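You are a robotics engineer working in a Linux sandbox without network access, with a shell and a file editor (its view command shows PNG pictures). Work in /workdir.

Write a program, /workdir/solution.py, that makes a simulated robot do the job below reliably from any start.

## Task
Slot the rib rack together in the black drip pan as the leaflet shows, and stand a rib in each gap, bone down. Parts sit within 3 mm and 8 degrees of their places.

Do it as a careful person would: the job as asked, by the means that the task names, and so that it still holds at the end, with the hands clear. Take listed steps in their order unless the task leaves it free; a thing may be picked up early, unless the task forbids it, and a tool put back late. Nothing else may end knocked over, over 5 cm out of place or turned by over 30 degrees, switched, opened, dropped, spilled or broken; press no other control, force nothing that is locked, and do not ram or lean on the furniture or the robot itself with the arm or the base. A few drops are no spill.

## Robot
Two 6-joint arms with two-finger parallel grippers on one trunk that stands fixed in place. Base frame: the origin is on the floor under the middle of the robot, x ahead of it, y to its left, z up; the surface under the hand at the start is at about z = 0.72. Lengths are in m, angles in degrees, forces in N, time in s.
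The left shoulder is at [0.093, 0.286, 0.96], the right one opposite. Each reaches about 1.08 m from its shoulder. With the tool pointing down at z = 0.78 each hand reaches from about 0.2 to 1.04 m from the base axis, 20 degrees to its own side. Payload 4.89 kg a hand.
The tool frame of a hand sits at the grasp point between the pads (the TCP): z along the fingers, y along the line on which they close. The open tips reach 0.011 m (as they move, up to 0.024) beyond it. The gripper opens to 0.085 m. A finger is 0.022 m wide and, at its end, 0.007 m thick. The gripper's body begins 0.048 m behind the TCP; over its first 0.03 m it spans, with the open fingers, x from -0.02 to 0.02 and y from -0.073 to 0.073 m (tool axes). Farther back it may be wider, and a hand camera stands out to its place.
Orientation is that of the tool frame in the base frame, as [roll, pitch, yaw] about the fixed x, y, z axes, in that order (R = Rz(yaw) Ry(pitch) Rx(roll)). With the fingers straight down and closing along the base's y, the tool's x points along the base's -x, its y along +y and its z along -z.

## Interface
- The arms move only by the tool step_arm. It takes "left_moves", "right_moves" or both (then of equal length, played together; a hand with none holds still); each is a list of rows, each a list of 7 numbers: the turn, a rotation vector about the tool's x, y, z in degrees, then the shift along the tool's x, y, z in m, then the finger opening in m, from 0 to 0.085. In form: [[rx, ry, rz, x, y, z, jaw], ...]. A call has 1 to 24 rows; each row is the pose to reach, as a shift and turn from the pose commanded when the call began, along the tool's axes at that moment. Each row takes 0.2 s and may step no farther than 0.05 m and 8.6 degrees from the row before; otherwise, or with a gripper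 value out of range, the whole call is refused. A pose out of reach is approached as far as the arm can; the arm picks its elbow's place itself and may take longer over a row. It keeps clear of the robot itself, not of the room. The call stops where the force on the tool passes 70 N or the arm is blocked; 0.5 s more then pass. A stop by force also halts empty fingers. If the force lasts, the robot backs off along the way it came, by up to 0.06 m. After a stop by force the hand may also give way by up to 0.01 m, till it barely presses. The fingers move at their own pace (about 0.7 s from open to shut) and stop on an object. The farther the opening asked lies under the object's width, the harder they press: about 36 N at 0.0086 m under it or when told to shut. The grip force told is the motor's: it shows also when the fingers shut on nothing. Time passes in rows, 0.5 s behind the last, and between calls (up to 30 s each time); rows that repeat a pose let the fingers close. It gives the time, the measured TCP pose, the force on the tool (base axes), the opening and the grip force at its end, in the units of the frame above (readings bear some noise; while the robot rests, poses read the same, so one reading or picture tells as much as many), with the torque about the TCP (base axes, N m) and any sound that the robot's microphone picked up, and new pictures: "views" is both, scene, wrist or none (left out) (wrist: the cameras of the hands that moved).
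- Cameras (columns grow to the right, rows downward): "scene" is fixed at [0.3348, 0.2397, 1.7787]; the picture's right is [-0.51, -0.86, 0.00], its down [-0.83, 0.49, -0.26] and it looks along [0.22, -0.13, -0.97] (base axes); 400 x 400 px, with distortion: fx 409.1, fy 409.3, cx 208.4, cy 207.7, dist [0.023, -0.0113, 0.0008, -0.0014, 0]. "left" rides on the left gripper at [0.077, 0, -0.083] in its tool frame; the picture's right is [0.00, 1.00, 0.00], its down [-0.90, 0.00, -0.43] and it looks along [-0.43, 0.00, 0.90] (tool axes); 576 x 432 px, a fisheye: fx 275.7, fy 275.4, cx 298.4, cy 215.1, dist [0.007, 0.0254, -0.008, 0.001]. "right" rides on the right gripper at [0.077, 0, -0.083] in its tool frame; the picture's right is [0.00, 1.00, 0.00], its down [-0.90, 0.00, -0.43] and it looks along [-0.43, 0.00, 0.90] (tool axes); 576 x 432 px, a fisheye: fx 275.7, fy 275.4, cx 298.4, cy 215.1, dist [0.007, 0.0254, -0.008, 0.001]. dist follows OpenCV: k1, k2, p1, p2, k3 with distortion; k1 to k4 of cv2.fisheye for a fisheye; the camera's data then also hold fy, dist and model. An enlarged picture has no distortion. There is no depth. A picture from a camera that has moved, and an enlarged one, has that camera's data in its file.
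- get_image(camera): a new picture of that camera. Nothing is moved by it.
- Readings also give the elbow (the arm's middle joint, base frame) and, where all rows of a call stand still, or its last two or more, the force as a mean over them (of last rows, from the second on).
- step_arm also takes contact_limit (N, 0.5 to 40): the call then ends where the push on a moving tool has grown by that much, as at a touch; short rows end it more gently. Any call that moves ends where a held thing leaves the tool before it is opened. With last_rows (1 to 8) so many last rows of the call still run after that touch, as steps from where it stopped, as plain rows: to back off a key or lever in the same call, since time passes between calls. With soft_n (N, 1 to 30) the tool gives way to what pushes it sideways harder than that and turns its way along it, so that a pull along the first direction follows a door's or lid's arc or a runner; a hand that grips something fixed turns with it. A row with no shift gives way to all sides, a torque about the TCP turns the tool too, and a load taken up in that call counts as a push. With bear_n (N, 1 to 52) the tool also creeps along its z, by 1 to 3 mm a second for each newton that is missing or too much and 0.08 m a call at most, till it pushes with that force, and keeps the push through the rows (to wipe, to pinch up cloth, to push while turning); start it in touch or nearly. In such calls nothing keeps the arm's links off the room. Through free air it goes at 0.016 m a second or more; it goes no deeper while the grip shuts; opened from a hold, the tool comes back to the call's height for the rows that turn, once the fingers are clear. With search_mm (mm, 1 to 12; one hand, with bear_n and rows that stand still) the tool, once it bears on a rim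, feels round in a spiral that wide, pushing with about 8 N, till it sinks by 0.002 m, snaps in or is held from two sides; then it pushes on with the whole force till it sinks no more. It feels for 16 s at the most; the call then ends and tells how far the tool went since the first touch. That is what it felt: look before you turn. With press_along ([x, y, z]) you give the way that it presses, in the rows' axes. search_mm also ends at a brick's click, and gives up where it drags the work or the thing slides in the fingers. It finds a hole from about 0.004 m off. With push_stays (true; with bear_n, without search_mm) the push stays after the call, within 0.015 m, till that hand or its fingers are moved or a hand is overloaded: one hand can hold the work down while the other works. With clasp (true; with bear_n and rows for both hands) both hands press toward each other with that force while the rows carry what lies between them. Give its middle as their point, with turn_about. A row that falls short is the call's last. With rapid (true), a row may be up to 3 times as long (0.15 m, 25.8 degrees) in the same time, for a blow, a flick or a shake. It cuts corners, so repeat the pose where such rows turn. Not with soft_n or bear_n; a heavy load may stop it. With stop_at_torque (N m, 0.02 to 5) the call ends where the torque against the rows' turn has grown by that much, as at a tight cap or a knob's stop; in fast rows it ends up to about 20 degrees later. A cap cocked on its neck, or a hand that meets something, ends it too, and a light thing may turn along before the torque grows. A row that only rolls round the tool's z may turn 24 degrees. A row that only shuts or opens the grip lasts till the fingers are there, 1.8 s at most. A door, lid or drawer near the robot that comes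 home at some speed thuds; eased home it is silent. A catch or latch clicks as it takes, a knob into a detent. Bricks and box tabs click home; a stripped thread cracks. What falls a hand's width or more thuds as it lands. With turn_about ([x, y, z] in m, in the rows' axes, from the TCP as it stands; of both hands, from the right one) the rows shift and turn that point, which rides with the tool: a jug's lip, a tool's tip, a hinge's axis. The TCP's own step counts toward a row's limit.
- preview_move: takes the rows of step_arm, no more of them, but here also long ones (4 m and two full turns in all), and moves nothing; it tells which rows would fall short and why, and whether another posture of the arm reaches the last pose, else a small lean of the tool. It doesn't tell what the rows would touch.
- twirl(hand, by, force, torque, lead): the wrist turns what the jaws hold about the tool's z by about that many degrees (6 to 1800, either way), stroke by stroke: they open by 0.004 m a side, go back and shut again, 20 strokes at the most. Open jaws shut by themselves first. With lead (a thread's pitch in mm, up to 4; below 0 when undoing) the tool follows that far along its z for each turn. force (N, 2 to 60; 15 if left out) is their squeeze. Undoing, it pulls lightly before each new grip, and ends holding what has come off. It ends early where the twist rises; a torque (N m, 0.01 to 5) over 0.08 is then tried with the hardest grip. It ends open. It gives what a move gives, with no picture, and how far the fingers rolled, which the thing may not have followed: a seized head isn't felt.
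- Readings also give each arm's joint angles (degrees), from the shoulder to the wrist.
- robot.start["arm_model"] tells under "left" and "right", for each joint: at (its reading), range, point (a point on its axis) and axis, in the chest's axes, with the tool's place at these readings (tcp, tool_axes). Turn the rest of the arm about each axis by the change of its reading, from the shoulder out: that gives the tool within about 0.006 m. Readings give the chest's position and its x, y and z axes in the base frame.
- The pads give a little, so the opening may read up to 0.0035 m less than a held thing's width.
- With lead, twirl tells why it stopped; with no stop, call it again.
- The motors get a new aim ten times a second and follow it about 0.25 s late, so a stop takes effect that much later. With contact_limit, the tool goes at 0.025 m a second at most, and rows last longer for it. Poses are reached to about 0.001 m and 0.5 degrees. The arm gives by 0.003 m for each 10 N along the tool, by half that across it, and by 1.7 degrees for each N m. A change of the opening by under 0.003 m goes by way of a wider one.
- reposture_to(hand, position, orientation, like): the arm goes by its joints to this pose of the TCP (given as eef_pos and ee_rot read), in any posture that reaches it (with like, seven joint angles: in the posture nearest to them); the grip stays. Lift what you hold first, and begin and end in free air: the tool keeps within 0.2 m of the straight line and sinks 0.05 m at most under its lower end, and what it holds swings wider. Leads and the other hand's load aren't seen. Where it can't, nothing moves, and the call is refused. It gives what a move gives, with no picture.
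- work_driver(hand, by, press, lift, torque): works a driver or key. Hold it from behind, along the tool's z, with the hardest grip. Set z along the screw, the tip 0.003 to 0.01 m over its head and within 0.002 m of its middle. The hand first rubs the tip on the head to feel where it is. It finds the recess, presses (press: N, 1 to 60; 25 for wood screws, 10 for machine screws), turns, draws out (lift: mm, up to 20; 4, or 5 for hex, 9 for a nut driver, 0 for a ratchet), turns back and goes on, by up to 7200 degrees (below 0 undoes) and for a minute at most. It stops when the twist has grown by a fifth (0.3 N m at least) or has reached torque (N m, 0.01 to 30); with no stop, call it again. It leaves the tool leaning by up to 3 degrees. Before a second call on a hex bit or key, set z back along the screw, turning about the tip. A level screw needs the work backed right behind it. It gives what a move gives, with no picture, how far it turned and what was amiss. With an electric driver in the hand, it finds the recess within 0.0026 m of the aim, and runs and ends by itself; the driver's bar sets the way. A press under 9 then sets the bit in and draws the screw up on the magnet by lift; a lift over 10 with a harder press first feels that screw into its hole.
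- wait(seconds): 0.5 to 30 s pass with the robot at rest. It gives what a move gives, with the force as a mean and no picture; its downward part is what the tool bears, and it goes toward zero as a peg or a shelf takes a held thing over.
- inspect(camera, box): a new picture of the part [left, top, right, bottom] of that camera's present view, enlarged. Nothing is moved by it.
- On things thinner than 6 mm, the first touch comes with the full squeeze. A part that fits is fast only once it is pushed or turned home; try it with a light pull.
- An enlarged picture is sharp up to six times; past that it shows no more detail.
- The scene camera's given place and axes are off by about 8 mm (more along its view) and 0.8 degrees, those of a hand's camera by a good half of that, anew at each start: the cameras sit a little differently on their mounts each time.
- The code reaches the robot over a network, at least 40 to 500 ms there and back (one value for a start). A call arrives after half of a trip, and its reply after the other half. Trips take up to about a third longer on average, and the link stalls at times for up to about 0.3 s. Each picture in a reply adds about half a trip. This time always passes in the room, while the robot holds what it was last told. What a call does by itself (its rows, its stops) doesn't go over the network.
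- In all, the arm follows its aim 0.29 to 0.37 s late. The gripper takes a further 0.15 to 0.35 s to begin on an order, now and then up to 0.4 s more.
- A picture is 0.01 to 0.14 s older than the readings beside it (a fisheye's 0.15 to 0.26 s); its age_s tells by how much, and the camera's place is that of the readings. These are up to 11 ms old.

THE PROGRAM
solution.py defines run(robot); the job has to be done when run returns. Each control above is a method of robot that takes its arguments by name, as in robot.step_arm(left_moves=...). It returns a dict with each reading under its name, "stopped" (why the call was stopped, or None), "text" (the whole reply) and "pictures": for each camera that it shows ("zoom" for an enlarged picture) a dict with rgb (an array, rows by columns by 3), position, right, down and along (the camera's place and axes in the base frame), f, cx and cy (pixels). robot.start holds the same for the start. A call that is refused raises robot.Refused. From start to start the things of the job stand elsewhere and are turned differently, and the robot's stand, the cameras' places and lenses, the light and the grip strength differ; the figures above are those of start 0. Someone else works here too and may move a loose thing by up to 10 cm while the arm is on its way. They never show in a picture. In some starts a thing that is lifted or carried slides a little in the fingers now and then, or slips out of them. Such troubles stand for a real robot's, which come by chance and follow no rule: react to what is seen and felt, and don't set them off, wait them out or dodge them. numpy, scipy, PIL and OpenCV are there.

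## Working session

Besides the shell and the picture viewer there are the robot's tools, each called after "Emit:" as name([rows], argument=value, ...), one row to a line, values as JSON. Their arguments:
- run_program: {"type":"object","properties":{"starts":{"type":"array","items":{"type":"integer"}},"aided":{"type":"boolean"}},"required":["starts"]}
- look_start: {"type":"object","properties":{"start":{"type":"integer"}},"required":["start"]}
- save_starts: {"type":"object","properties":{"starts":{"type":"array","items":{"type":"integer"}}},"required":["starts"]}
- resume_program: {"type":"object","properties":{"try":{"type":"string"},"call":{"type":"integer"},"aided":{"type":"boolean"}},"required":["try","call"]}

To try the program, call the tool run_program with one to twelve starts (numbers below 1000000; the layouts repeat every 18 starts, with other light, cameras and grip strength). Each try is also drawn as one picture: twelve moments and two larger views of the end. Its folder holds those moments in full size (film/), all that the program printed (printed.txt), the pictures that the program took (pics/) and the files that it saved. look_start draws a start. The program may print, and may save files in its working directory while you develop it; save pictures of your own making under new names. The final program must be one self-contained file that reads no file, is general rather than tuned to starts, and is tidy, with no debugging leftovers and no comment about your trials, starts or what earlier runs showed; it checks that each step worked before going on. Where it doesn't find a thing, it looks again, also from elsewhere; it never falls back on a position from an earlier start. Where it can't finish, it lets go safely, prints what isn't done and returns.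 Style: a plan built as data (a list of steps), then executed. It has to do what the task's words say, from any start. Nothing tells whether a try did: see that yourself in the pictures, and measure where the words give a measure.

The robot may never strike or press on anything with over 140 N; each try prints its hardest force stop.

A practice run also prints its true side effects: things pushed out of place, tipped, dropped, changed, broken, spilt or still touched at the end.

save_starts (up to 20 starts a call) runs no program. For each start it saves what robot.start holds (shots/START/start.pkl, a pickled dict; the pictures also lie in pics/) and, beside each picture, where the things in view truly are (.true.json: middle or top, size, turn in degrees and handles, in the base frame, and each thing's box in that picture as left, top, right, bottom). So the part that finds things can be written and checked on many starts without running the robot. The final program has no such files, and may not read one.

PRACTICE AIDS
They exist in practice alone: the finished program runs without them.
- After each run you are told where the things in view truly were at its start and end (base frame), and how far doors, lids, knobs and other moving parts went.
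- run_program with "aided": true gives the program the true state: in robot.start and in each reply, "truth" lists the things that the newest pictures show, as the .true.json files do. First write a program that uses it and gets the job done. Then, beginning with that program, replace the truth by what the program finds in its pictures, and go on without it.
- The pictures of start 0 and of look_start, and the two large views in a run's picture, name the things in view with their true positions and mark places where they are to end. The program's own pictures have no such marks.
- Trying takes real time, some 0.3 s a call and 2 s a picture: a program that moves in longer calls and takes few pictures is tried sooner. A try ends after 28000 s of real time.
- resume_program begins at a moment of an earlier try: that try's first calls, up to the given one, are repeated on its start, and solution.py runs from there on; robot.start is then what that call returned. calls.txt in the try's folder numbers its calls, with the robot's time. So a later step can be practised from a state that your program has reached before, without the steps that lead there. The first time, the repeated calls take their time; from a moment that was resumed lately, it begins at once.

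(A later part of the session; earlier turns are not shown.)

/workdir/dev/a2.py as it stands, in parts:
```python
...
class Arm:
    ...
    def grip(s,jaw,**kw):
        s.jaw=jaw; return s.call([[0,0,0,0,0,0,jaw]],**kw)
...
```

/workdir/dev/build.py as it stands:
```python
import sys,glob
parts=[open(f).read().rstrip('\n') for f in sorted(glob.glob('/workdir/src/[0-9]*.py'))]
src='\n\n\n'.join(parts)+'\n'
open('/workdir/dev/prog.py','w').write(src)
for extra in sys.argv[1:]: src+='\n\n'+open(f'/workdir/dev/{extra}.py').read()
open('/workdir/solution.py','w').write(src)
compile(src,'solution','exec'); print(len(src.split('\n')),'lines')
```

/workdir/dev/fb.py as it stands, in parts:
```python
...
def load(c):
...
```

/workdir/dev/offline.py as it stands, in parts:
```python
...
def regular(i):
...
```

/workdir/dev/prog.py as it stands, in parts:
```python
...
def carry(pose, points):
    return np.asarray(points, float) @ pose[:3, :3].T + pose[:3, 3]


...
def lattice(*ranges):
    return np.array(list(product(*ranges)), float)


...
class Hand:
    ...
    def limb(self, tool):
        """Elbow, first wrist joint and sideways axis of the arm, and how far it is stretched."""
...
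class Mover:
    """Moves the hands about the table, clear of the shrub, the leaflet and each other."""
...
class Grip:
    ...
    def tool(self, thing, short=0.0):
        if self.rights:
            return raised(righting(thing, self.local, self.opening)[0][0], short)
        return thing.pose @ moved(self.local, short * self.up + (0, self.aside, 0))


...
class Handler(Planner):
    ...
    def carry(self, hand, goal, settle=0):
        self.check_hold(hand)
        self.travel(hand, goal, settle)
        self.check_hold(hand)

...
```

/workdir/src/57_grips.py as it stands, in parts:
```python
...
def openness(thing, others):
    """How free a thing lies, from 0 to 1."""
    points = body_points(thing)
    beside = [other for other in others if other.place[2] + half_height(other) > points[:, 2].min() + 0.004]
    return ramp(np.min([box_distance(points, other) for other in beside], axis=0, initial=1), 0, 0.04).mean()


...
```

```bash
cd /workdir; cat src/60_handling.py src/65_job.py src/70_plan.py
```

```text
# ---------------------------------------------------------------- taking and setting down

class Dropped(Exception):
    """A part has left the fingers on the way, over this place."""

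    def __init__(self, place):
        super().__init__()
        self.place = place


class Handler(Planner):
    """Takes, carries and sets down the parts. A hand's `held` is its tool in the frame of its `load`."""

    def knows(self, thing):
        return thing in self.stock + self.strays + self.ribs

    def forget(self, thing):
        for group in (self.stock, self.strays, self.ribs):
            if thing in group:
                group.remove(thing)

    def take(self, thing, grip):
        """Grips a thing and lifts it. Returns the hand that has it then, or None."""
        if not self.get_hold(thing, grip):
            return None
        self.lift(thing, grip)
        return self.hand_over(grip.hand, grip) if grip.then else grip.hand

    def get_hold(self, thing, grip):
        """Looks at a thing from ever nearer and grips it. Returns whether the hand holds it."""
        hand, views = grip.hand, []
        over = grip.tool(thing, 0.04)
        over = raised(over, max(lift_to_carry(thing) - 0.06, CARRY_FOOT - TABLE - clearance([over], 0.05, []), 0.01))
        hand.jaw = max(grip.opening, 0.05)
        for pose in [self.within_reach(hand, shift(y=-0.09) @ over)] * (thing.kind != "rib") + [over]:
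            self.travel(hand, pose)
            views.append(hand.look())
        off = self.confirm(thing, views)
        if off is not None and off < 0.012:
            hand.jaw = grip.opening
            hand.move(grip.tool(thing, 0.04), settle=2)
            off = self.confirm(thing, views + [hand.look()])
            if off is not None and off < 0.004:
                if self.close_on(thing, grip):
                    return True
                thing.fumbles += 1
            hand.move(grip.tool(thing, 0.04), step=0.012)
            hand.move(raised(hand.aim, max(over[2, 3] - hand.aim[2, 3], 0)))
        if off is None:
            self.forget(thing)
        return False

    def close_on(self, thing, grip):
        """Brings the fingers round a thing and shuts them. Returns whether they hold it."""
        hand, flat = grip.hand, np.abs(grip.up) @ thing.size < 0.01
        hand.move(grip.tool(thing, 0.034))
        touched = hand.move(grip.tool(thing), step=0.005, contact_limit=6)
        if touched and not (flat and apart(hand.measured, grip.tool(thing))[0] < 0.003):
            return False
        if grip.rights and not self.stand_up(thing, grip):
            return False
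        hand.held = grip.local
        # A flat plate is pinched by its edges: the tips feel for what bears it, and grow longer as they shut.
        if flat and (touched or hand.move(grip.tool(thing, -0.009), step=0.002, contact_limit=3)):
            hand.move(hand.aim @ shift(z=tip_reach(grip.opening) - tip_reach(hand.span(thing)) + 0.001))
        hand.set_jaw(max(hand.span(thing) - 0.012, 0))
        if not hand.holds(thing):
            hand.set_jaw(grip.opening)
            return False
        # The pads centre the thing and square it to themselves; along them it stays where it was.
        hand.held = turn("z", 180 * grip.reverse) @ squared(inverse(thing.pose) @ hand.measured, grip.local)
        return True

    def stand_up(self, plate, grip):
        """Leads a leaning plate upright between the narrowing fingers. Returns whether it gave way."""
        for tool, opening in righting(plate, grip.local, grip.opening)[1:]:
            grip.hand.jaw = opening
            if grip.hand.move(tool, step=0.004, contact_limit=12):
                grip.hand.set_jaw(grip.opening)
                return False
        plate.pose = righted(plate)
        return True

    def lift(self, thing, grip):
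        hand, out = grip.hand, 0.02 * thing.pose[:3, :3] @ grip.up
        hand.load, rise = thing, lift_to_carry(thing)
        thing.pose = thing.pose @ turn("z", 180 * grip.reverse)
        self.forget(thing)
        hand.move(moved(hand.aim, out), step=0.01)
        self.carry(hand, raised(hand.aim, rise - out[2]))

    def hand_over(self, giver, grip):
        """Passes the held thing to the other hand, which grips it from its top. Returns that hand."""
        taker = grip.then.hand
        self.carry(giver, grip.goal @ giver.held, settle=2)
        for _ in range(3):
            thing = giver.load.at(giver.measured @ inverse(giver.held))
            taker.jaw = grip.then.opening
            self.go(taker, grip.then.tool(thing, 0.09))
            held = self.close_on(thing, grip.then)
            if held:
                break
            taker.move(grip.then.tool(thing, 0.09), step=0.015)
            giver.play([giver.aim])
            self.check_hold(giver)
        else:
            raise Trouble("a part does not pass from hand to hand")
        taker.load, giver.load = thing.at(grip.then.goal), None
        giver.set_jaw(grip.opening)
        giver.move(giver.aim @ shift(z=-0.03), step=0.01)
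        giver.move(giver.aim @ shift(z=-0.08))
        return taker

    def check_hold(self, hand):
        if not hand.holds(hand.load):
            hand.load = None
            raise Dropped(hand.measured[:3, 3])

    def carry(self, hand, goal, settle=0):
        self.check_hold(hand)
        self.travel(hand, goal, settle)
        self.check_hold(hand)

    def follow_slide(self, hand, view):
        """Notes how a rib has slid between the pads."""
        rib = Thing("rib", hand.measured @ inverse(hand.held))
        pose, share, count = refine_rib(rib, [view], (), (0.01, 0, 0.01, 0, 0.08, 0), (0.012, 0.006, 0.003, 0.0015))
        if share > 0.6 and count > 30:
            hand.held = inverse(pose) @ hand.measured

    def lower(self, hand, step):
        """Brings the held part over its seat and lowers it till it touches. Returns the tool's pose for the seat."""
        part = hand.load
        self.carry(hand, raised(self.seat(step) @ hand.held, lift_to_carry(part.at(self.seat(step)))), settle=2)
        view = hand.look()
        if part.kind == "rib":
            self.follow_slide(hand, view)
        self.check_pan(view)
        goal = self.seat(step) @ hand.held
        self.carry(hand, raised(goal, lift_to_carry(part.at(self.seat(step)))))
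        self.carry(hand, raised(goal, ENTRY[part.kind] + 0.018))
        if not hand.move(raised(goal, NARROWS[part.kind] + 0.004), step=0.004, contact_limit=5):
            over = hand.trimmed(raised(goal, NARROWS[part.kind] + 0.003))
            hand.move(over, hand.trimmed(raised(goal, -0.002)), step=0.003, contact_limit=5)
        return goal

    def work_in(self, hand, goal, width):
        """Presses a plate that has caught on a rim and feels for its slot. Returns how far it stays short."""
        def short():
            return hand.measured[2, 3] - goal[2, 3]

        for spiral in (0, width, width, width):
            before = short()
            if before < 0.0025 or not hand.holds(hand.load):
                break
            hand.bear_down(spiral)
            self.pan_dragged = self.pan_dragged or spiral > 0
            if spiral and before - short() < 0.002:
                break
        return short()

    def let_go(self, hand):
        hand.load = None
        hand.set_jaw(hand.width + (0.0034 if hand.width > 0.01 else 0.009))
        hand.move(raised(hand.aim, 0.036), step=0.012)

    def set_down(self, hand, place):
        """Lowers the held thing onto this place and lets go."""
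        thing, goal = hand.load, place @ hand.held
        self.carry(hand, raised(goal, lift_to_carry(thing.at(place))))
        self.carry(hand, raised(goal, 0.03))
        hand.move(raised(goal, -0.012), step=0.004, contact_limit=5)
        self.let_go(hand)
        hand.move(raised(hand.aim, 0.05))
        thing.pose = place

    def feel_height(self, hand, step):
        """Presses lightly on a plate. Returns how far its top stands over where it belongs, or None."""
        seat, size = self.seat(step), SIZE[step.part]
        choices = [seat @ turn("z", half) @ grip_pose(size, pitch, 0, 0.014 * (step.part == "rail"), 0)
                   for pitch in (0, 15, 30) for half in (0, 180)]
        tool = min(choices, key=lambda pose: ((abs(heading(pose) - heading(hand.aim)) > 60)
                                              + (not hand.reaches(raised(pose, 0.085)))))
        hand.jaw = 0.0
        hand.move(raised(hand.aim, 0.012), raised(tool, max(hand.aim[2, 3] - tool[2, 3], 0.03)), settle=2)
        touched = hand.move(raised(tool, -0.005), step=0.003, contact_limit=6)
        height = hand.measured[2, 3] - tool[2, 3]
        hand.move(raised(tool, 0.085))
        return height if touched else None

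    def shove(self, push):
        """Moves a thing along with the shut fingers, as far as it goes easily. Returns where it should be then."""
        hand, tool = push.hand, push.tool
        hand.jaw = 0.0
        self.travel(hand, raised(tool, max(CARRY_FOOT + 0.02 - tool[2, 3], 0.08)))
        hand.move(raised(tool, 0.045))
        touched = hand.move(raised(tool, -0.008 * push.on_top), step=0.005, contact_limit=5)
        arrived = hand.aim[2, 3] < tool[2, 3] + 0.005
        if push.on_top:
            if touched and arrived:
                hand.drag(push.stroke)
        elif arrived:
            if touched:
                hand.move(raised(hand.aim, 0.001))
            hand.move(moved(hand.aim, push.stroke), step=0.005, contact_limit=6)
            hand.move(moved(hand.aim, -0.006 * unit(push.stroke)))
        hand.move(raised(hand.aim, 0.09))
        self.forget(push.thing)
        return push.thing.place + push.stroke
# ---------------------------------------------------------------- the steps

TRIES = 10


class Job(Handler):
    def __init__(self, robot):
        super().__init__(robot)
        self.free_spots = []

    def fit_plate(self, step):
        for _ in range(TRIES):
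            try:
                hand = self.fetch_plate(step)
                if hand and self.insert(hand, step):
                    return
            except Dropped as drop:
                self.gather(step.part, drop.place)
        raise Trouble(f"a {step.part} could not be fitted")

    def plates_for(self, step):
        """The plates that may go to this seat, in the order of the stand; one that lies in the pan has to go first."""
        stock = sorted(self.stock, key=lambda plate: carry(inverse(self.stand.pose), plate.place) @ (0.1, 1, 0))
        plates = [plate for plate in stock + self.strays if plate.kind == step.part]
        return [plate for plate in plates if self.in_the_way(plate)] or plates

    def fetch_plate(self, step):
        """Takes the next plate that can be gripped, or else shifts one. Returns the hand that holds it, or None."""
        plates, seat = self.plates_for(step), self.seat(step)
        if not plates and self.vain_searches > 3:
            raise Trouble(f"a {step.part} is not to be found")
        for plate in plates:
            grip = self.plan_grip(plate, seat)
            if grip:
                hand = self.take(plate, grip)
                if not hand and not self.knows(plate):
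                    self.gather(step.part, plate.place)
                return hand
        plates.sort(key=lambda plate: plate in self.stock)
        push = first_of(self.plan_push(plate, seat) for plate in plates)
        near = self.shove(push) if push else (plates or [self.stand])[0].place
        self.strays = [plate for plate in self.strays if np.linalg.norm(plate.place - near) > 0.15]
        self.gather(step.part, near)
        return None

    def insert(self, hand, step):
        """Slots the held plate in, lets go and feels for its top. Returns whether it sits where it belongs."""
        for width in (4, 7, 10):
            if self.work_in(hand, self.lower(hand, step), width) < ENTRY[step.part] - 0.004:
                break
            self.carry(hand, raised(hand.aim, 0.06))
            self.locate_pan([], hand)
        else:
            raise Trouble(f"a {step.part} does not go in")
        self.let_go(hand)
        if self.pan_dragged:
            hand.move(raised(hand.aim, 0.05))
            self.locate_pan([], hand)
        height = self.feel_height(hand, step)
        if height is None:
            self.gather(step.part, self.seat(step)[:3, 3])
        elif abs(height) > 0.0015:
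            self.strays.append(Thing(step.part, raised(self.seat(step), height)))
        else:
            self.rack.append(step)
        return step in self.rack

    def rib_in(self, step):
        """The rib that stands upright in this step's gap, or None."""
        for rib in self.ribs:
            along, across, over = np.abs(carry(inverse(self.seat(step)), rib.place))
            if along < 0.05 and across < 0.02 and over < 0.008 and tilt(rib.pose) < 10:
                return rib
        return None

    def sits_well(self, step, play):
        rib = self.rib_in(step)
        if rib is None:
            return False
        angle = apart(levelled(rib.pose), self.seat(step))[1]
        return np.linalg.norm((rib.place - self.seat(step)[:3, 3])[:2]) < play and min(angle, 180 - angle) < 4

    def stand_rib(self, step):
        for attempt in range(TRIES):
            if self.sits_well(step, 0.0015 + 0.0002 * min(attempt, 6)):
                return
            if self.sits_well(step, 0.007) and self.adjust_rib(self.rib_in(step), step):
                continue
            rib = self.rib_in(step) or self.next_rib(step)
            grip = rib and self.plan_grip(rib, self.seat(step))
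            try:
                if not grip:
                    self.gather_ribs(self.rearrange(rib, step) if rib else self.pan.place, attempt)
                elif not self.bring_rib(rib, grip, step) and not self.knows(rib):
                    self.gather_ribs(rib.place, attempt)
            except Dropped as drop:
                self.gather_ribs(drop.place)
        raise Trouble("a rib could not be stood in its gap")

    def next_rib(self, step):
        """The loose rib that is easiest to take, or None; those that lie on the rack go first, from the top."""
        def effort(rib):
            grip = tilt(rib.pose) < 58 and self.plan_grip(rib, self.seat(step))
            return -rib.place[2] * self.in_the_way(rib), grip.cost if grip else 50 + tilt(rib.pose)

        standing = [self.rib_in(other) for other in gaps()]
        return min((rib for rib in self.ribs if rib not in standing), key=effort, default=None)

    def bring_rib(self, rib, grip, step):
        """Takes a rib and stands it in a gap, unless something lies there. Returns whether it was taken."""
        place, hand = rib.pose, self.take(rib, grip)
        if not hand:
            return False
        if place[2, 3] < TABLE + 0.04 and tilt(place) < 5:
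            self.free_spots.append(place)
        goal = self.lower(hand, step)
        if hand.measured[2, 3] < goal[2, 3] + 0.02:
            self.leave_rib(hand, goal, step)
        else:
            self.carry(hand, raised(hand.aim, 0.04))
            self.ribs.append(self.put_back(hand))
            self.gather_ribs(self.seat(step)[:3, 3], 1)
        return True

    def adjust_rib(self, rib, step):
        """Slides a rib on the rails to the middle of its gap. Returns whether it could be gripped.

        It is held by its very top, where the opening fingers cannot nudge its neighbours.
        """
        grip = not rib.fumbles and self.choose_grip(rib, self.seat(step), self.things(but=rib), "placed rib")
        if not grip or not self.get_hold(rib, grip):
            return False
        hand, goal = grip.hand, self.seat(step) @ grip.hand.held
        goal[2, 3] = hand.measured[2, 3]
        hand.move(hand.trimmed(goal), step=0.003, settle=1)
        self.leave_rib(hand, goal, step)
        return True

    def leave_rib(self, hand, goal, step):
        """Slides a rib on the rails by what the arm has missed, lets go and looks at it."""
        for _ in range(2):
            miss = (goal[:3, 3] - hand.measured[:3, 3]) * (1, 1, 0)
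            if 0.0006 < np.linalg.norm(miss) < 0.003:
                hand.move(moved(hand.aim, 0.8 * miss), settle=1)
        self.let_go(hand)
        self.check_rib(hand, step)

    def vacant_spots(self, but=None):
        """The places on the table where an earlier rib stood and nothing lies now."""
        others = self.things(but)
        return [spot for spot in self.free_spots if all(box_distance(spot[:3, 3], other) > 0.03 for other in others)]

    def put_back(self, hand):
        """Sets what a hand holds down on a vacant spot, or else where it came from. Returns that thing."""
        thing = hand.load
        spots = [spot @ turn("z", half) for spot in self.vacant_spots() for half in (0, 180)]
        spots = [spot for spot in spots if all(self.allows(hand, raised(spot @ hand.held, rise)) for rise in (0, 0.11))]
        self.set_down(hand, min(spots, key=lambda spot: abs(heading(spot @ hand.held)), default=thing.pose))
        return thing

    def rearrange(self, rib, step):
        """Moves a rib that cannot be taken straight to its gap. Returns where to look for it then.

        It is set down where an earlier one stood, tipped onto its side if it is upside down, or pushed along.
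        """
        others, upside_down = self.things(but=rib), tilt(rib.pose) > 130
        spots = self.vacant_spots(but=rib) + ([levelled(rib.pose)] if upside_down and not self.in_the_way(rib) else [])
        if upside_down:
            goals = [raised(spot, 0.004) @ turn("x", roll) for spot in spots for roll in (125, -125)]
            grip = cheapest(self.choose_grip(rib, goal, others, "stray rib", 180) for goal in goals)
        else:
            grip = tilt(rib.pose) < 20 and cheapest(self.choose_grip(rib, spot, others, "far rib") for spot in spots)
        if grip:
            if self.take(rib, grip):
                self.set_down(grip.hand, grip.goal)
            return rib.place
        push = self.plan_push(rib, self.seat(step))
        return self.shove(push) if push else rib.place

    def check_rib(self, hand, step):
        """Looks from straight above at the rib in a gap."""
        hand.jaw = 0.085
        self.travel(hand, self.within_reach(hand, raised(self.seat(step), 0.106) @ downward()))
        view = hand.look()
        self.forget(self.rib_in(step))
        self.check_pan(view)
        rib = Thing("rib", self.seat(step))
        if self.confirm(rib, [view]) is None:
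            self.gather_ribs(rib.place)
        else:
            self.ribs = [rib] + [other for other in self.ribs if box_distance(other.place, rib) > 0]

    def count_ribs(self, _step):
        """Looks at the ribs from nearby, and searches the table if any is missing."""
        studied = []
        for rib in list(self.ribs):
            if all(np.abs(rib.place - spot).max() > 0.11 for spot in studied):
                group = [other.place for other in self.ribs if np.abs(other.place - rib.place).max() < 0.22]
                middle = (np.min(group, axis=0) + np.max(group, axis=0)) / 2
                studied.append(np.clip(middle, rib.place - 0.11, rib.place + 0.11))
                self.locate_ribs(studied[-1])
        if len(self.ribs) < len(gaps()):
            self.gather_ribs(self.pan.place + (*SPOTS[0], 0), 1)

    def inspect(self, _step):
        """Looks over the ribs till all stand well, and sets right any that a later one has nudged."""
        for round_number in range(5):
            hand = self.nearer_hand(self.pan.place)
            for step in gaps():
                self.check_rib(hand, step)
            ends = self.view_from(hand, self.pan.place + 0.05 * UP, 0.25, heading(self.pan.pose), 28)
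            for rib in filter(None, map(self.rib_in, gaps())):
                if bone_evidence(rib.pose, [ends]) < -0.15:
                    rib.pose = rib.pose @ turn("x", 180)
            amiss = [step for step in gaps() if not self.sits_well(step, 0.0017 + 0.0003 * round_number)]
            if not amiss:
                return
            for step in amiss:
                self.stand_rib(step)
        raise Trouble("the ribs do not stay in the middle of their gaps")

    def withdraw(self, _step=None):
        """Puts back what a hand still holds, and parks the hands."""
        for hand in sorted(self.hands.values(), key=lambda hand: hand.parked):
            if hand.load:
                with suppress(Dropped):
                    self.put_back(hand)
            hand.jaw = 0.085 if hand.aim[2, 3] > CARRY_FOOT + 0.03 else hand.jaw
            hand.move(raised(hand.aim, max(CARRY_FOOT + 0.06 - hand.aim[2, 3], 0)))
            self.park(hand)
# ---------------------------------------------------------------- the plan

@dataclass(frozen=True)
class Step:
    """One step of the job: the method of Job that does it, and the part with its place in the pan."""

    name: str
    action: str
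    part: str = ""
    across: float = 0.0
    along: float = 0.0


PLAN = [
    Step("finding the pan, the plates and the ribs", "survey"),
    *[Step(f"rail {n} in its clips", "fit_plate", "rail", across=across)
      for n, across in enumerate((0.035, -0.035), 1)],
    *[Step(f"divider {n} across the rails", "fit_plate", "divider", along=along)
      for n, along in enumerate((-0.11, -0.055, 0.0, 0.055, 0.11), 1)],
    Step("a close look at the ribs", "count_ribs"),
    *[Step(f"a rib in gap {n}", "stand_rib", "rib", along=along)
      for n, along in enumerate((0.0825, 0.0275, -0.0275, -0.0825), 1)],
    Step("the last look at the ribs", "inspect"),
    Step("hands clear", "withdraw"),
]


def run(robot):
    job = Job(robot)
    for number, step in enumerate(PLAN):
        try:
            getattr(job, step.action)(step)
        except (Trouble, robot.Refused) as reason:
            print(f"Stopped: {reason}. Not done: {'; '.join(left.name for left in PLAN[number:])}.")
            with suppress(Trouble, robot.Refused):
                job.withdraw()
            return
```

```bash
cd /workdir/dev; cat ds.py | head -30; diff <(grep -n "def room" -A12 src_039/50_moves.py) <(grep -n "def room" -A12 ../src/50_moves.py)
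```

```text
import sys,os,json,glob,pickle,importlib,time
sys.path.insert(0,'/workdir/dev')
import subprocess
parts=[open(f).read().rstrip('\n') for f in sorted(glob.glob('/workdir/src/[0-9]*.py'))]
open('/workdir/dev/prog.py','w').write('\n\n\n'.join(parts)+'\n')
from prog import *
import prog
from PIL import Image
np.set_printoptions(suppress=True,precision=2,linewidth=200)
K={'long slotted rail':'rail','divider plate':'divider','rubbed beef rib':'rib','black drip pan':'pan','grooved plate stand':'stand'}
class H:
    def __init__(s,side): s.side=side; s.mount=np.eye(4); s.load=None
def things(T):
    out=[]
    for t in T:
        if t['name'] not in K: continue
        k=K[t['name']]; x=Thing(k,shift(*t['centre'])@turn('z',(t['yaw']+(90 if k in('pan','stand') else 0)+90)%180-90)); x.tilt=t['tilt']; out.append(x)
    return out
class Run:
    def __init__(s,name,cal=True):
        s.dir=glob.glob(f'/workdir/runs/{name}')[0] if not name.startswith('/') else name; s.name=os.path.basename(s.dir)
        s.log=pickle.load(open(s.dir+'/log.pkl','rb')); s.hands={k:H(k) for k in('left','right')}; s.items=[]; last=None
        for e in s.log:
            if 'note' in e: continue
            if 'left_eef_pos' in e: last=e
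            for p in e['pics']:
                side=p if p!='zoom' else e['kw']['camera']
                if side in s.hands: s.items.append((e,last,p,side))
        s.files={}
        for p in('left','right','zoom'):
7,13c7,13
< 33-        points = np.vstack([elbow + share * (joint - elbow) - 0.007 * side, joint + 0.02 * side, tool[:3, 3]])
< 34-        radius = np.r_[0.062 - 0.016 * share[:, 0] ** 2, 0.043, 0.075]
< 35-        short = self.shrub - points[:, :2]
< 36-        return (np.linalg.norm(np.maximum(short, 0), axis=1) + np.minimum(short.max(axis=1), 0) - radius).min()
< 37-
< 38-    def within_reach(self, hand, tool):
< 39-        """The nearest pose with the same orientation that the arm can take with room to spare."""
---
> 33-        points = np.vstack([elbow + share * (joint - elbow) - 0.007 * side, joint + np.outer((0.02, -0.134), side),
> 34-                            carry(tool, lattice([0], [0], (-0.242, -0.12, 0)))])
> 35-        radius = np.r_[0.062 - 0.016 * share[:, 0] ** 2, 0.043, 0.06, 0.06, 0.06, 0.075]
> 36-        short = self.shrub - points[:, :2]
> 37-        return (np.linalg.norm(np.maximum(short, 0), axis=1) + np.minimum(short.max(axis=1), 0) - radius).min()
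> 38-
> 39-    def within_reach(self, hand, tool):
```

```bash
cd /workdir/dev; export OMP_NUM_THREADS=1 OPENBLAS_NUM_THREADS=1
cat > cmp1.py <<'E'
from offline import *
import prog
def mk(r):
    def room(self, hand, tool):
        if self.shrub is None: return 1.0
        elbow, joint, side, _ = hand.limb(tool)
        share = np.linspace(0, 1, 15)[:, None]
        if r is None:
            points = np.vstack([elbow + share * (joint - elbow) - 0.007 * side, joint + 0.02 * side, tool[:3, 3]])
            radius = np.r_[0.062 - 0.016 * share[:, 0] ** 2, 0.043, 0.075]
        else:
            points = np.vstack([elbow + share * (joint - elbow) - 0.007 * side, joint + np.outer((0.02, -0.134), side),
                            carry(tool, lattice([0], [0], (-0.242, -0.12, 0)))])
            radius = np.r_[0.062 - 0.016 * share[:, 0] ** 2, 0.043, r,r,r, 0.075]
        short = self.shrub - points[:, :2]
        return (np.linalg.norm(np.maximum(short, 0), axis=1) + np.minimum(short.max(axis=1), 0) - radius).min()
    return room
def f(a):
    prog.Mover.room=mk(a[1]); return str(a[1])+' '+regular(a[0])
if __name__=='__main__':
    from multiprocessing import Pool
    with Pool(2) as p:
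        for l in p.imap(f,[(i,r) for i in range(18) for r in (None,0.06)]): print(l,flush=True)
E
timeout 550 python3 cmp1.py
```

```text
None 0 [0.71 0.04] l0.2 l1.4 r0.4 r5.0 l0.4 l0.4 [l 160 t28 h-88 3.0] l0.5 | r0.2 r0.2 r0.2 r0.2 2s
0.06 0 [0.71 0.04] l0.2 l1.4 r0.4 r5.0 l0.4 l0.4 [l 160 t28 h-88 3.0] l0.5 | r0.2 r0.2 r0.2 r0.2 2s
None 1 [ 0.76 -0.01] l0.2 l2.1 r0.4 r6.2 r0.4 r1.5 [l 160 t28 h-82 2.9] r0.4 | r0.2 r0.2 r0.2 r0.6 1s
0.06 1 [ 0.76 -0.01] l0.2 l2.1 r0.4 r6.2 r0.4 r1.5 [l 160 t28 h-82 2.9] r0.4 | r0.2 r0.2 r0.2 r0.6 2s
None 2 [ 0.76 -0.01] l0.2 l3.4 r0.4 r1.5 l1.5 [l 160 t28 h-109 2.9] r0.4 [l 190 t28 h-84 3.4] r0.4 | r0.2 r0.2 r0.2 r1.5 3s
0.06 2 [ 0.76 -0.01] l0.2 l3.4 r0.4 r1.5 l1.5 [l 160 t28 h-109 2.9] r0.4 [l 190 t28 h-84 3.4] r0.4 | r0.2 r0.2 r0.2 r1.5 3s
None 3 no stand
0.06 3 no stand
None 4 [ 0.76 -0.06] r0.2 r0.9 r0.0 r1.4 r0.4 r2.3 r0.4 | r0.2 r0.2 r0.2 r0.5 0s
0.06 4 [ 0.76 -0.06] r0.2 r0.9 r0.0 r1.4 r0.4 r2.3 r0.4 | r0.2 r0.2 r0.2 r0.5 0s
None 5 [ 0.76 -0.06] r0.2 r2.1 r0.0 r2.2 r0.4 r3.2 r0.4 | r0.2 r0.2 r0.2 none[ 1.   -0.26] 1s
0.06 5 [ 0.76 -0.06] r0.2 r2.1 r0.0 r2.2 r0.4 r3.2 r0.4 | r0.2 r0.2 r0.2 none[ 1.   -0.26] 1s
None 6 [ 0.76 -0.01] l0.2 l1.0 r0.4 r3.7 r0.4 r4.8 r1.4 | r0.2 r0.2 r0.2 r0.5 0s
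0.06 6 [ 0.76 -0.01] l0.2 l1.0 r0.4 r3.7 r0.4 r4.8 r1.4 | r0.2 r0.2 r0.2 r0.5 0s
None 7 [0.76 0.09] l0.2 l0.9 l0.4 l2.8 l0.4 l5.7 l0.4 | l0.2 r0.2 r0.2 r0.2 0s
0.06 7 [0.76 0.09] l0.2 l0.9 l0.4 l2.8 l0.4 l5.7 l0.4 | l0.2 r0.2 r0.2 r0.2 0s
None 8 [ 0.76 -0.02] l0.2 r2.1 r0.4 r3.7 r0.4 l0.8 [l 160 t28 h-90 2.9] r0.4 | r0.2 r0.2 r0.2 r0.2 2s
0.06 8 [ 0.76 -0.02] l0.2 r2.1 r0.4 r3.7 r0.4 l0.8 [l 160 t28 h-90 2.9] r0.4 | r0.2 r0.2 r0.2 r0.2 2s
None 9 [ 0.76 -0.21] r0.2 r0.9 r0.0 r0.0 r0.0 r0.4 r0.0 | r0.2 r0.2 r0.2 r0.2 0s
0.06 9 [ 0.76 -0.21] r0.2 r0.9 r0.0 r0.0 r0.0 r0.4 r0.0 | r0.2 r0.2 r0.2 r0.2 0s
None 10 [0.76 0.04] l0.2 l1.3 r1.4 l1.4 l1.4 [l 190 t28 h-93 3.4] l0.4 [l 70 t28 h-93 6.2] l5.2 | r0.2 r0.2 r0.2 r1.4 3s
0.06 10 [0.76 0.04] l0.2 l1.3 r1.4 l1.4 l1.4 [l 190 t28 h-93 3.4] l0.4 [l 70 t28 h-93 6.2] l5.2 | r0.2 r0.2 r0.2 r1.4 3s
None 11 [ 0.76 -0.11] r0.5 r3.8 r0.4 r2.9 r0.4 r4.8 r1.2 | r0.1 r0.2 r0.2 r0.6 1s
0.06 11 [ 0.76 -0.11] r0.5 r3.8 r0.4 r2.9 r0.4 r4.8 r1.2 | r0.1 r0.2 r0.2 r0.6 1s
None 12 [ 0.76 -0.01] l0.2 l2.2 r1.4 r4.2 l3.8 [l 160 t28 h-117 3.9] r1.4 [l 35 t28 h-117 29.5] [l 110 t28 h-117 6.5] | r0.2 r0.2 r0.2 r0.4 3s
0.06 12 [ 0.76 -0.01] l0.2 l2.2 r1.4 r4.2 l3.8 [l 160 t28 h-117 3.9] r1.4 [l 35 t28 h-117 29.5] [l 110 t28 h-117 6.5] | r0.2 r0.2 r0.2 r0.4 3s
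None 13 [ 0.71 -0.11] r0.2 r0.9 r0.0 r1.5 r0.0 r1.5 r0.0 | r0.2 r0.2 r0.2 r0.2 0s
0.06 13 [ 0.71 -0.11] r0.2 r0.9 r0.0 r1.5 r0.0 r1.5 r0.0 | r0.2 r0.2 r0.2 r0.2 0s
None 14 [ 0.76 -0.01] r0.2 l2.0 r0.4 r3.7 l0.6 l0.4 [l 70 t28 h-94 3.3] r2.3 | r0.1 r0.2 r1.4 r2.8 2s
0.06 14 [ 0.76 -0.01] r0.2 l2.0 r0.4 r3.7 l0.6 l0.4 [l 70 t28 h-94 3.3] r2.3 | r0.1 r0.2 r1.4 r2.8 2s
None 15 [0.71 0.04] l0.2 l0.9 r0.4 r5.8 r1.4 l1.4 [l 190 t28 h-90 3.5] l0.5 | r0.1 r0.2 r0.2 r0.5 2s
0.06 15 [0.71 0.04] l0.2 l0.9 r0.4 r5.8 r1.4 l1.4 [l 190 t28 h-90 3.5] l0.5 | r0.1 r0.2 r0.2 r0.5 2s
None 16 [ 0.76 -0.01] l0.2 l1.7 r1.2 r1.5 r2.3 [l 110 t28 h-110 3.1] r1.5 [l 160 t28 h-110 4.0] r1.5 | r0.2 r0.2 r0.2 r1.4 3s
0.06 16 [ 0.76 -0.01] l0.2 l1.7 r1.2 r1.5 r2.3 [l 110 t28 h-110 3.1] r1.5 [l 160 t28 h-110 4.0] r1.5 | r0.2 r0.2 r0.2 r1.4 3s
None 17 [ 0.76 -0.01] l0.2 l3.2 r0.4 r4.3 l1.1 l0.8 [l 70 t28 h-93 4.1] r3.1 | r0.2 r2.5 r0.2 l2.8 6s
0.06 17 [ 0.76 -0.01] l0.2 l3.2 r0.4 r4.3 l1.1 l0.8 [l 70 t28 h-93 4.1] r3.1 | r0.2 r2.5 r0.2 l2.8 6s
```

```bash
cd /workdir/dev; diff src_039/57_grips.py ../src/57_grips.py | tail -120
```

```text
> def righting(plate, local, opening):
>     """The tool poses and openings with which one finger leads a leaning plate's top edge up into this hold."""
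>     tool, top, stages = righted(plate) @ local, (0, 0, plate.size[2] / 2), []
>     edge, toward_foot = carry(righted(plate), top), -unit(plate.pose[:3, 2] * (1, 1, 0))
>     depth = edge[2] - carry(tool, hand_points(opening))[:, 2].min()
>     for share, gap, wide, shallow in RIGHTING:
>         jaw = round(0.01 + wide * (opening - 0.01), 4)
>         way = carry(righted(plate, share), top) - edge + (jaw / 2 - gap) * toward_foot + shallow * depth * UP
>         stages.append((moved(tool, way), jaw))
>     return stages
> 
> 
55a84,94
> def openness(thing, others):
>     """How free a thing lies, from 0 to 1."""
>     points = body_points(thing)
>     beside = [other for other in others if other.place[2] + half_height(other) > points[:, 2].min() + 0.004]
>     return ramp(np.min([box_distance(points, other) for other in beside], axis=0, initial=1), 0, 0.04).mean()
> 
> 
> def first_of(plans):
>     return next(filter(None, plans), None)
> 
> 
67a107,108
>     """A stroke of the shut fingers, against a thing's side or `on_top` of it."""
> 
71a113
>     on_top: bool = False
92c134,135
<         ways, face = GRIPS[ways], turn("x", side)
---
>         rights, ways, face = "leaning" in ways, GRIPS[ways], turn("x", side)
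>         pose_held = righted(thing) if rights else thing.pose
106c149,150
<             take, gap = thing.pose @ shift(y=aside) @ local, None
---
>             take, gap = pose_held @ shift(y=aside) @ local, None
>             stages = righting(thing, local, opening) if rights else [(take, opening)]
109c153
<                 poses = [take, put, raised(take, rises[0]), raised(put, rises[1])]
---
>                 poses = [stages[0][0], put, raised(take, rises[0]), raised(put, rises[1])]
116,117c160,162
<                     way_in = sweep(take, 0.03 * (thing.pose @ face)[:3, 2])
<                     gap = clearance(way_in, opening, others, 0.007 * (size[2] < 0.01))
---
>                     way_in = sweep(stages[0][0], 0.03 * (pose_held @ face)[:3, 2])
>                     gap = min([clearance(way_in, opening, others + [thing] * rights, 0.007 * (size[2] < 0.01)),
>                                *(clearance([tool], jaw, others) for tool, jaw in stages[1:])])
123c168
<                     best = Grip(hand, local, face[:3, 2], aside, opening, goal, reverse, total)
---
>                     best = Grip(hand, local, face[:3, 2], aside, opening, goal, reverse, total, rights)
158c203,205
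<         direct = tilt(thing.pose) < 58 and self.choose_grip(thing, goal, others, "stray " + thing.kind)
---
>         direct = first_of(self.choose_grip(thing, goal, others, way + thing.kind)
>                           for way, least, most in (("stray ", 0, 58), ("leaning ", 8, 64))
>                           if way + thing.kind in GRIPS and least <= tilt(thing.pose) < most)
161a209,219
>     def stroke_from(self, thing, tip, yaw, pitch, stroke, others):
>         """The stroke that shut fingers make from this place, by the arm that has most room for it, or None."""
>         tool = shift(*tip + 0.011 * abs(np.sin(np.radians(pitch))) * UP) @ downward(yaw, pitch) @ shift(z=-FINGER_TIP)
>         poses = [raised(pose, rise) for pose in (tool, moved(tool, stroke)) for rise in (0, 0.08)]
>         hands = [hand for hand in self.hands.values() if all(self.allows(hand, pose) for pose in poses)]
>         if (hands and abs(heading(tool)) < 150
>                 and clearance(sweep(raised(tool, 0.005), 0.045 * UP), 0, [thing, *others]) > 0.003
>                 and clearance(sweep(raised(tool, 0.005), stroke), 0, others) > 0.003):
>             return Push(max(hands, key=lambda hand: self.room(hand, tool)), thing, tool, stroke)
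>         return None
> 
163c221
<         """The plainest pose from which a shut hand can push the thing this way at one of the spots, or None."""
---
>         """The plainest way to push a thing along at one of these spots on its side, or None."""
165,176c223,233
<         for pitch, gap, spot, yaw in product((0, -28, 28, -38, 38, -48, 48), (0.02, 0.03), spots,
<                                              (90, -90, 0, 180, 65, -65, 115, -115, 45, -45, 135, -135)):
<             tip = spot - gap * ahead + (0.011 * abs(np.sin(np.radians(pitch))) - 0.002) * UP
<             tool = shift(*tip) @ downward(bearing + yaw, pitch) @ shift(z=-FINGER_TIP)
<             stroke = way + (gap - 0.01) * ahead
<             poses = [raised(pose, rise) for pose in (tool, moved(tool, stroke)) for rise in (0, 0.08)]
<             hands = [hand for hand in self.hands.values() if all(self.allows(hand, pose) for pose in poses)]
<             if (hands and abs(heading(tool)) < 150
<                     and clearance(sweep(raised(tool, 0.005), 0.045 * UP), 0, [thing, *others]) > 0.003
<                     and clearance(sweep(raised(tool, 0.005), stroke), 0, others) > 0.003):
<                 return Push(max(hands, key=lambda hand: self.room(hand, tool)), thing, tool, stroke)
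<         return None
---
>         yaws = (90, -90, 0, 180, 65, -65, 115, -115, 45, -45, 135, -135)
>         return first_of(self.stroke_from(thing, spot - gap * ahead - 0.002 * UP, bearing + yaw, pitch,
>                                          way + (gap - 0.01) * ahead, others)
>                         for pitch, gap, spot, yaw in product((0, -28, 28, -38, 38, -48, 48), (0.02, 0.03), spots, yaws))
> 
>     def choose_drag(self, plate, others, way):
>         """The plainest way to draw a flat plate along from on top, or None; pushing fingers would ride up on it."""
>         spots = carry(plate.pose, np.outer((0, 0.1, -0.1, 0.2, -0.2), (plate.size[0], 0, 0))) + 0.002 * UP
>         push = first_of(self.stroke_from(plate, spot, yaw, pitch, way, others)
>                         for pitch, spot, yaw in product((0, 15, 30), spots, (0, 45, -45, 90, -90)))
>         return push and replace(push, on_top=True)
182c239,240
<         before, after = (np.abs(place - self.pan.place) - (0.14, 0.3, 1) for place in (thing.place, thing.place + way))
---
>         before, after = (np.abs(place[:2] - self.shrub + SHRUB_CORNER + (0.018, 0)) - (0.158, 0.3)
>                          for place in (thing.place, thing.place + way))
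187c245
<         """The push after which a part is easiest to grip; failing that, one that makes it lie differently."""
---
>         """The push after which a part is easiest to grip; failing that, one that brings it into the open."""
195c253,255
<             push = self.choose_push(thing, others, way, carry(thing.pose, asides - sign * half * np.eye(3)[axis]))
---
>             spots = carry(thing.pose, asides - sign * half * np.eye(3)[axis])
>             flat = thing.kind != "rib" and abs(thing.pose[2, 1]) > 0.96
>             push = flat and self.choose_drag(thing, others, way) or self.choose_push(thing, others, way, spots)
201c261
<                 push.cost = grip.cost + distance / 0.06 if grip else 30 + abs(distance - 0.06)
---
>                 push.cost = grip.cost + distance / 0.06 if grip else 30 - openness(after, others)
```

```bash
cd /workdir/dev; export OMP_NUM_THREADS=1 OPENBLAS_NUM_THREADS=1
mkdir -p /tmp/old && cp offline.py reach.py /tmp/old/ && sed -e "s#/workdir/src/#/workdir/dev/src_039/#; s#/workdir/dev/prog.py#/tmp/old/prog.py#; s#sys.path.insert(0,'/workdir/dev')#sys.path.insert(0,'/tmp/old')#" ds.py > /tmp/old/ds.py
sed -i 's/for _ in range(2):/for _ in range(5):/' offline.py /tmp/old/offline.py
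cd /tmp/old; head -5 reach.py; timeout 200 python3 -c "
from offline import *
import prog; print(prog.__file__)
for i in (10,12,14,16,17): print(regular(i))"
cd /workdir/dev;  timeout 200 python3 -c "
from offline import *
import prog; print(prog.__file__)
for i in (10,12,14,16,17): print(regular(i))"
```

```text
from off import *
import glob
def kin(side,p,R):
    s=1 if side=='left' else -1
    B=np.array([0.06,0.42*s,0.96]); W=p-0.242*R[:,2]; d=W-B
/workdir/dev/prog.py
10 [0.76 0.04] l0.2 l1.3 r1.4 l1.4 l1.4 [l 190 t28 h-93 3.4] l0.4 [l 70 t28 h-93 6.2] l5.2 | r0.2 r0.2 r0.2 r1.4 3s
12 [ 0.76 -0.01] l0.2 l2.2 r1.4 r4.2 l3.8 [l 160 t28 h-117 3.9] r1.4 [l 35 t28 h-117 29.5] [l 110 t28 h-117 6.5] r4.8 | r0.2 r0.2 r0.2 r0.4 3s
14 [ 0.76 -0.01] r0.2 l2.0 r0.4 r3.7 l0.6 l0.4 [l 70 t28 h-94 3.3] r2.3 | r0.1 r0.2 r1.4 r2.8 2s
16 [ 0.76 -0.01] l0.2 l1.7 r1.2 r1.5 r2.3 [l 110 t28 h-110 3.1] r1.5 [l 160 t28 h-110 4.0] r1.5 | r0.2 r0.2 r0.2 r1.4 2s
17 [ 0.76 -0.01] l0.2 l3.2 r0.4 r4.3 l1.1 l0.8 [l 70 t28 h-93 4.1] r3.1 | r0.2 r2.5 r0.2 l2.8 5sTraceback (most recent call last):
  File "<string>", line 2, in <module>
    from offline import *
  File "/tmp/old/offline.py", line 2, in <module>
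    from reach import truth
  File "/tmp/old/reach.py", line 1, in <module>
    from off import *
ModuleNotFoundError: No module named 'off'
```

```bash
cd /workdir/dev; export OMP_NUM_THREADS=1 OPENBLAS_NUM_THREADS=1
cat off.py | head -20; grep -n "def truth" -A5 *.py | head -20
```

```text
import json,sys,os
sys.path.insert(0,'/workdir/dev')
from base import *
def load(f):
    f=f.rsplit('.',1)[0] if f.endswith(('.png','.json')) else f
    d=json.load(open(f+'.json'))
    for k in('position','right','down','along','dist'):
        if k in d: d[k]=np.array(d[k],float)
    d['rgb']=np.array(Image.open(f+'.png').convert('RGB'))
    return d
def rectify(pic,o,u,v,ur,vr,res):
    a=np.arange(ur[0],ur[1],res); b=np.arange(vr[0],vr[1],res)
    A,B=np.meshgrid(a,b)
    P=np.array(o)+A.reshape(-1,1)*np.array(u)+B.reshape(-1,1)*np.array(v)
    uv=project(pic,P).astype(np.float32).reshape(len(b),len(a),2)
    return cv2.remap(pic['rgb'],uv[...,0],uv[...,1],cv2.INTER_LINEAR),a,b
def grid(im,a,b,step=0.005):
    im=im.copy(); res=a[1]-a[0]
    for x in np.arange(np.ceil(a[0]/step),a[-1]/step):
        c=int(round((x*step-a[0])/res)); cv2.line(im,(c,0),(c,12),(255,255,0),1); cv2.putText(im,'%d'%round(x*step*1000),(c-10,24),0,0.35,(255,255,0))
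reach.py:16:def truth(i):
reach.py-17-    T={}
reach.py-18-    for f in glob.glob(f'/workdir/shots/{i}/pics/*.true.json'):
reach.py-19-        for t in json.load(open(f))['things']: T[(t['name'],tuple(t['centre']))]=t
reach.py-20-    return list(T.values())
reach.py-21-if __name__=='__main__':
```

```bash
cd /tmp/old; export OMP_NUM_THREADS=1 OPENBLAS_NUM_THREADS=1
cat > reach.py <<'E'
import glob,json
def truth(i):
    T={}
    for f in glob.glob(f'/workdir/shots/{i}/pics/*.true.json'):
        for t in json.load(open(f))['things']: T[(t['name'],tuple(t['centre']))]=t
    return list(T.values())
E
timeout 200 python3 -c "
from offline import *
import prog; print(prog.__file__)
for i in (10,12,14,16,17): print(regular(i))"
```

```text
/tmp/old/prog.py
10 [0.76 0.04] l0.2 l1.3 r1.4 l1.4 l1.4 [l 190 t28 h-93 3.4] l0.4 [l 70 t28 h-93 6.2] l5.2 | r0.2 r0.2 r0.2 r1.4 3s
12 [ 0.76 -0.01] l0.2 l2.2 r1.4 r4.2 l3.8 [l 160 t28 h-117 3.9] r1.4 [l 70 t28 h-117 30.0] [l 110 t28 h-92 4.8] r3.1 | r0.2 r0.2 r0.2 r0.4 3s
14 [ 0.76 -0.01] r0.2 l2.0 r0.4 r3.7 l0.6 l0.4 [l 70 t28 h-94 3.3] r2.3 | r0.1 r0.2 r1.4 r2.8 2s
16 [ 0.76 -0.01] l0.2 l1.7 r1.2 r1.5 r2.3 [l 110 t28 h-110 3.1] r1.5 [l 160 t28 h-110 4.0] r1.5 | r0.2 r0.2 r0.2 r1.4 3s
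17 [ 0.76 -0.01] l0.2 l3.2 r0.4 r4.3 l1.1 l0.8 [l 70 t28 h-93 4.1] r3.1 | r0.2 r2.5 r0.2 l2.8 4s
```

```bash
cd /workdir; export OMP_NUM_THREADS=1 OPENBLAS_NUM_THREADS=1
python3 - <<'E'
p='/workdir/src/57_grips.py'; s=open(p).read()
a="""                push.cost = grip.cost + distance / 0.06 if grip else 30 - openness(after, others)
"""
b="""                blind = 30 - openness(after, others) + abs(distance - 0.06)
                push.cost = grip.cost + distance / 0.06 if grip else blind
"""
assert a in s; open(p,'w').write(s.replace(a,b))
E
cd dev; timeout 300 python3 offline.py; cd ..; awk 'length>120' src/*.py
```

```text
0 [0.71 0.04] l0.2 l1.4 r0.4 r5.0 l0.4 l0.4 [l 160 t28 h-88 3.0] l0.5 | r0.2 r0.2 r0.2 r0.2 2s
1 [ 0.76 -0.01] l0.2 l2.1 r0.4 r6.2 r0.4 r1.5 [l 160 t28 h-82 2.9] r0.4 | r0.2 r0.2 r0.2 r0.6 1s
2 [ 0.76 -0.01] l0.2 l3.4 r0.4 r1.5 l1.5 [l 160 t28 h-109 2.9] r0.4 [l 190 t28 h-84 3.4] r0.4 | r0.2 r0.2 r0.2 r1.5 3s
3 no stand
4 [ 0.76 -0.06] r0.2 r0.9 r0.0 r1.4 r0.4 r2.3 r0.4 | r0.2 r0.2 r0.2 r0.5 0s
5 [ 0.76 -0.06] r0.2 r2.1 r0.0 r2.2 r0.4 r3.2 r0.4 | r0.2 r0.2 r0.2 none[ 1.   -0.26] 1s
6 [ 0.76 -0.01] l0.2 l1.0 r0.4 r3.7 r0.4 r4.8 r1.4 | r0.2 r0.2 r0.2 r0.5 0s
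7 [0.76 0.09] l0.2 l0.9 l0.4 l2.8 l0.4 l5.7 l0.4 | l0.2 r0.2 r0.2 r0.2 0s
8 [ 0.76 -0.02] l0.2 r2.1 r0.4 r3.7 r0.4 l0.8 [l 160 t28 h-90 2.9] r0.4 | r0.2 r0.2 r0.2 r0.2 2s
9 [ 0.76 -0.21] r0.2 r0.9 r0.0 r0.0 r0.0 r0.4 r0.0 | r0.2 r0.2 r0.2 r0.2 0s
10 [0.76 0.04] l0.2 l1.3 r1.4 l1.4 l1.4 [l 190 t28 h-93 3.4] l0.4 [l 70 t28 h-93 6.2] l5.2 | r0.2 r0.2 r0.2 r1.4 3s
11 [ 0.76 -0.11] r0.5 r3.8 r0.4 r2.9 r0.4 r4.8 r1.2 | r0.1 r0.2 r0.2 r0.6 1s
12 [ 0.76 -0.01] l0.2 l2.2 r1.4 r4.2 l3.8 [l 160 t28 h-117 3.9] r1.4 [l 70 t28 h-117 29.5] [l 110 t28 h-92 4.8] r3.1 | r0.2 r0.2 r0.2 r0.4 3s
13 [ 0.71 -0.11] r0.2 r0.9 r0.0 r1.5 r0.0 r1.5 r0.0 | r0.2 r0.2 r0.2 r0.2 0s
14 [ 0.76 -0.01] r0.2 l2.0 r0.4 r3.7 l0.6 l0.4 [l 70 t28 h-94 3.3] r2.3 | r0.1 r0.2 r1.4 r2.8 2s
15 [0.71 0.04] l0.2 l0.9 r0.4 r5.8 r1.4 l1.4 [l 190 t28 h-90 3.5] l0.5 | r0.1 r0.2 r0.2 r0.5 1s
16 [ 0.76 -0.01] l0.2 l1.7 r1.2 r1.5 r2.3 [l 110 t28 h-110 3.1] r1.5 [l 160 t28 h-110 4.0] r1.5 | r0.2 r0.2 r0.2 r1.4 2s
17 [ 0.76 -0.01] l0.2 l3.2 r0.4 r4.3 l1.1 l0.8 [l 70 t28 h-93 4.1] r3.1 | r0.2 r2.5 r0.2 l2.8 5s
```

```bash
cd /workdir; python3 dev/build.py; cp -r src dev/src_046; cp solution.py dev/cand_046.txt; python3 -m pyflakes solution.py 2>&1 | head; grep -n "truth\|open(\|pickle\|print(" solution.py
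```

```text
2217 lines
python3.13: No module named pyflakes
2213:            print(f"Stopped: {reason}. Not done: {'; '.join(left.name for left in PLAN[number:])}.")
```

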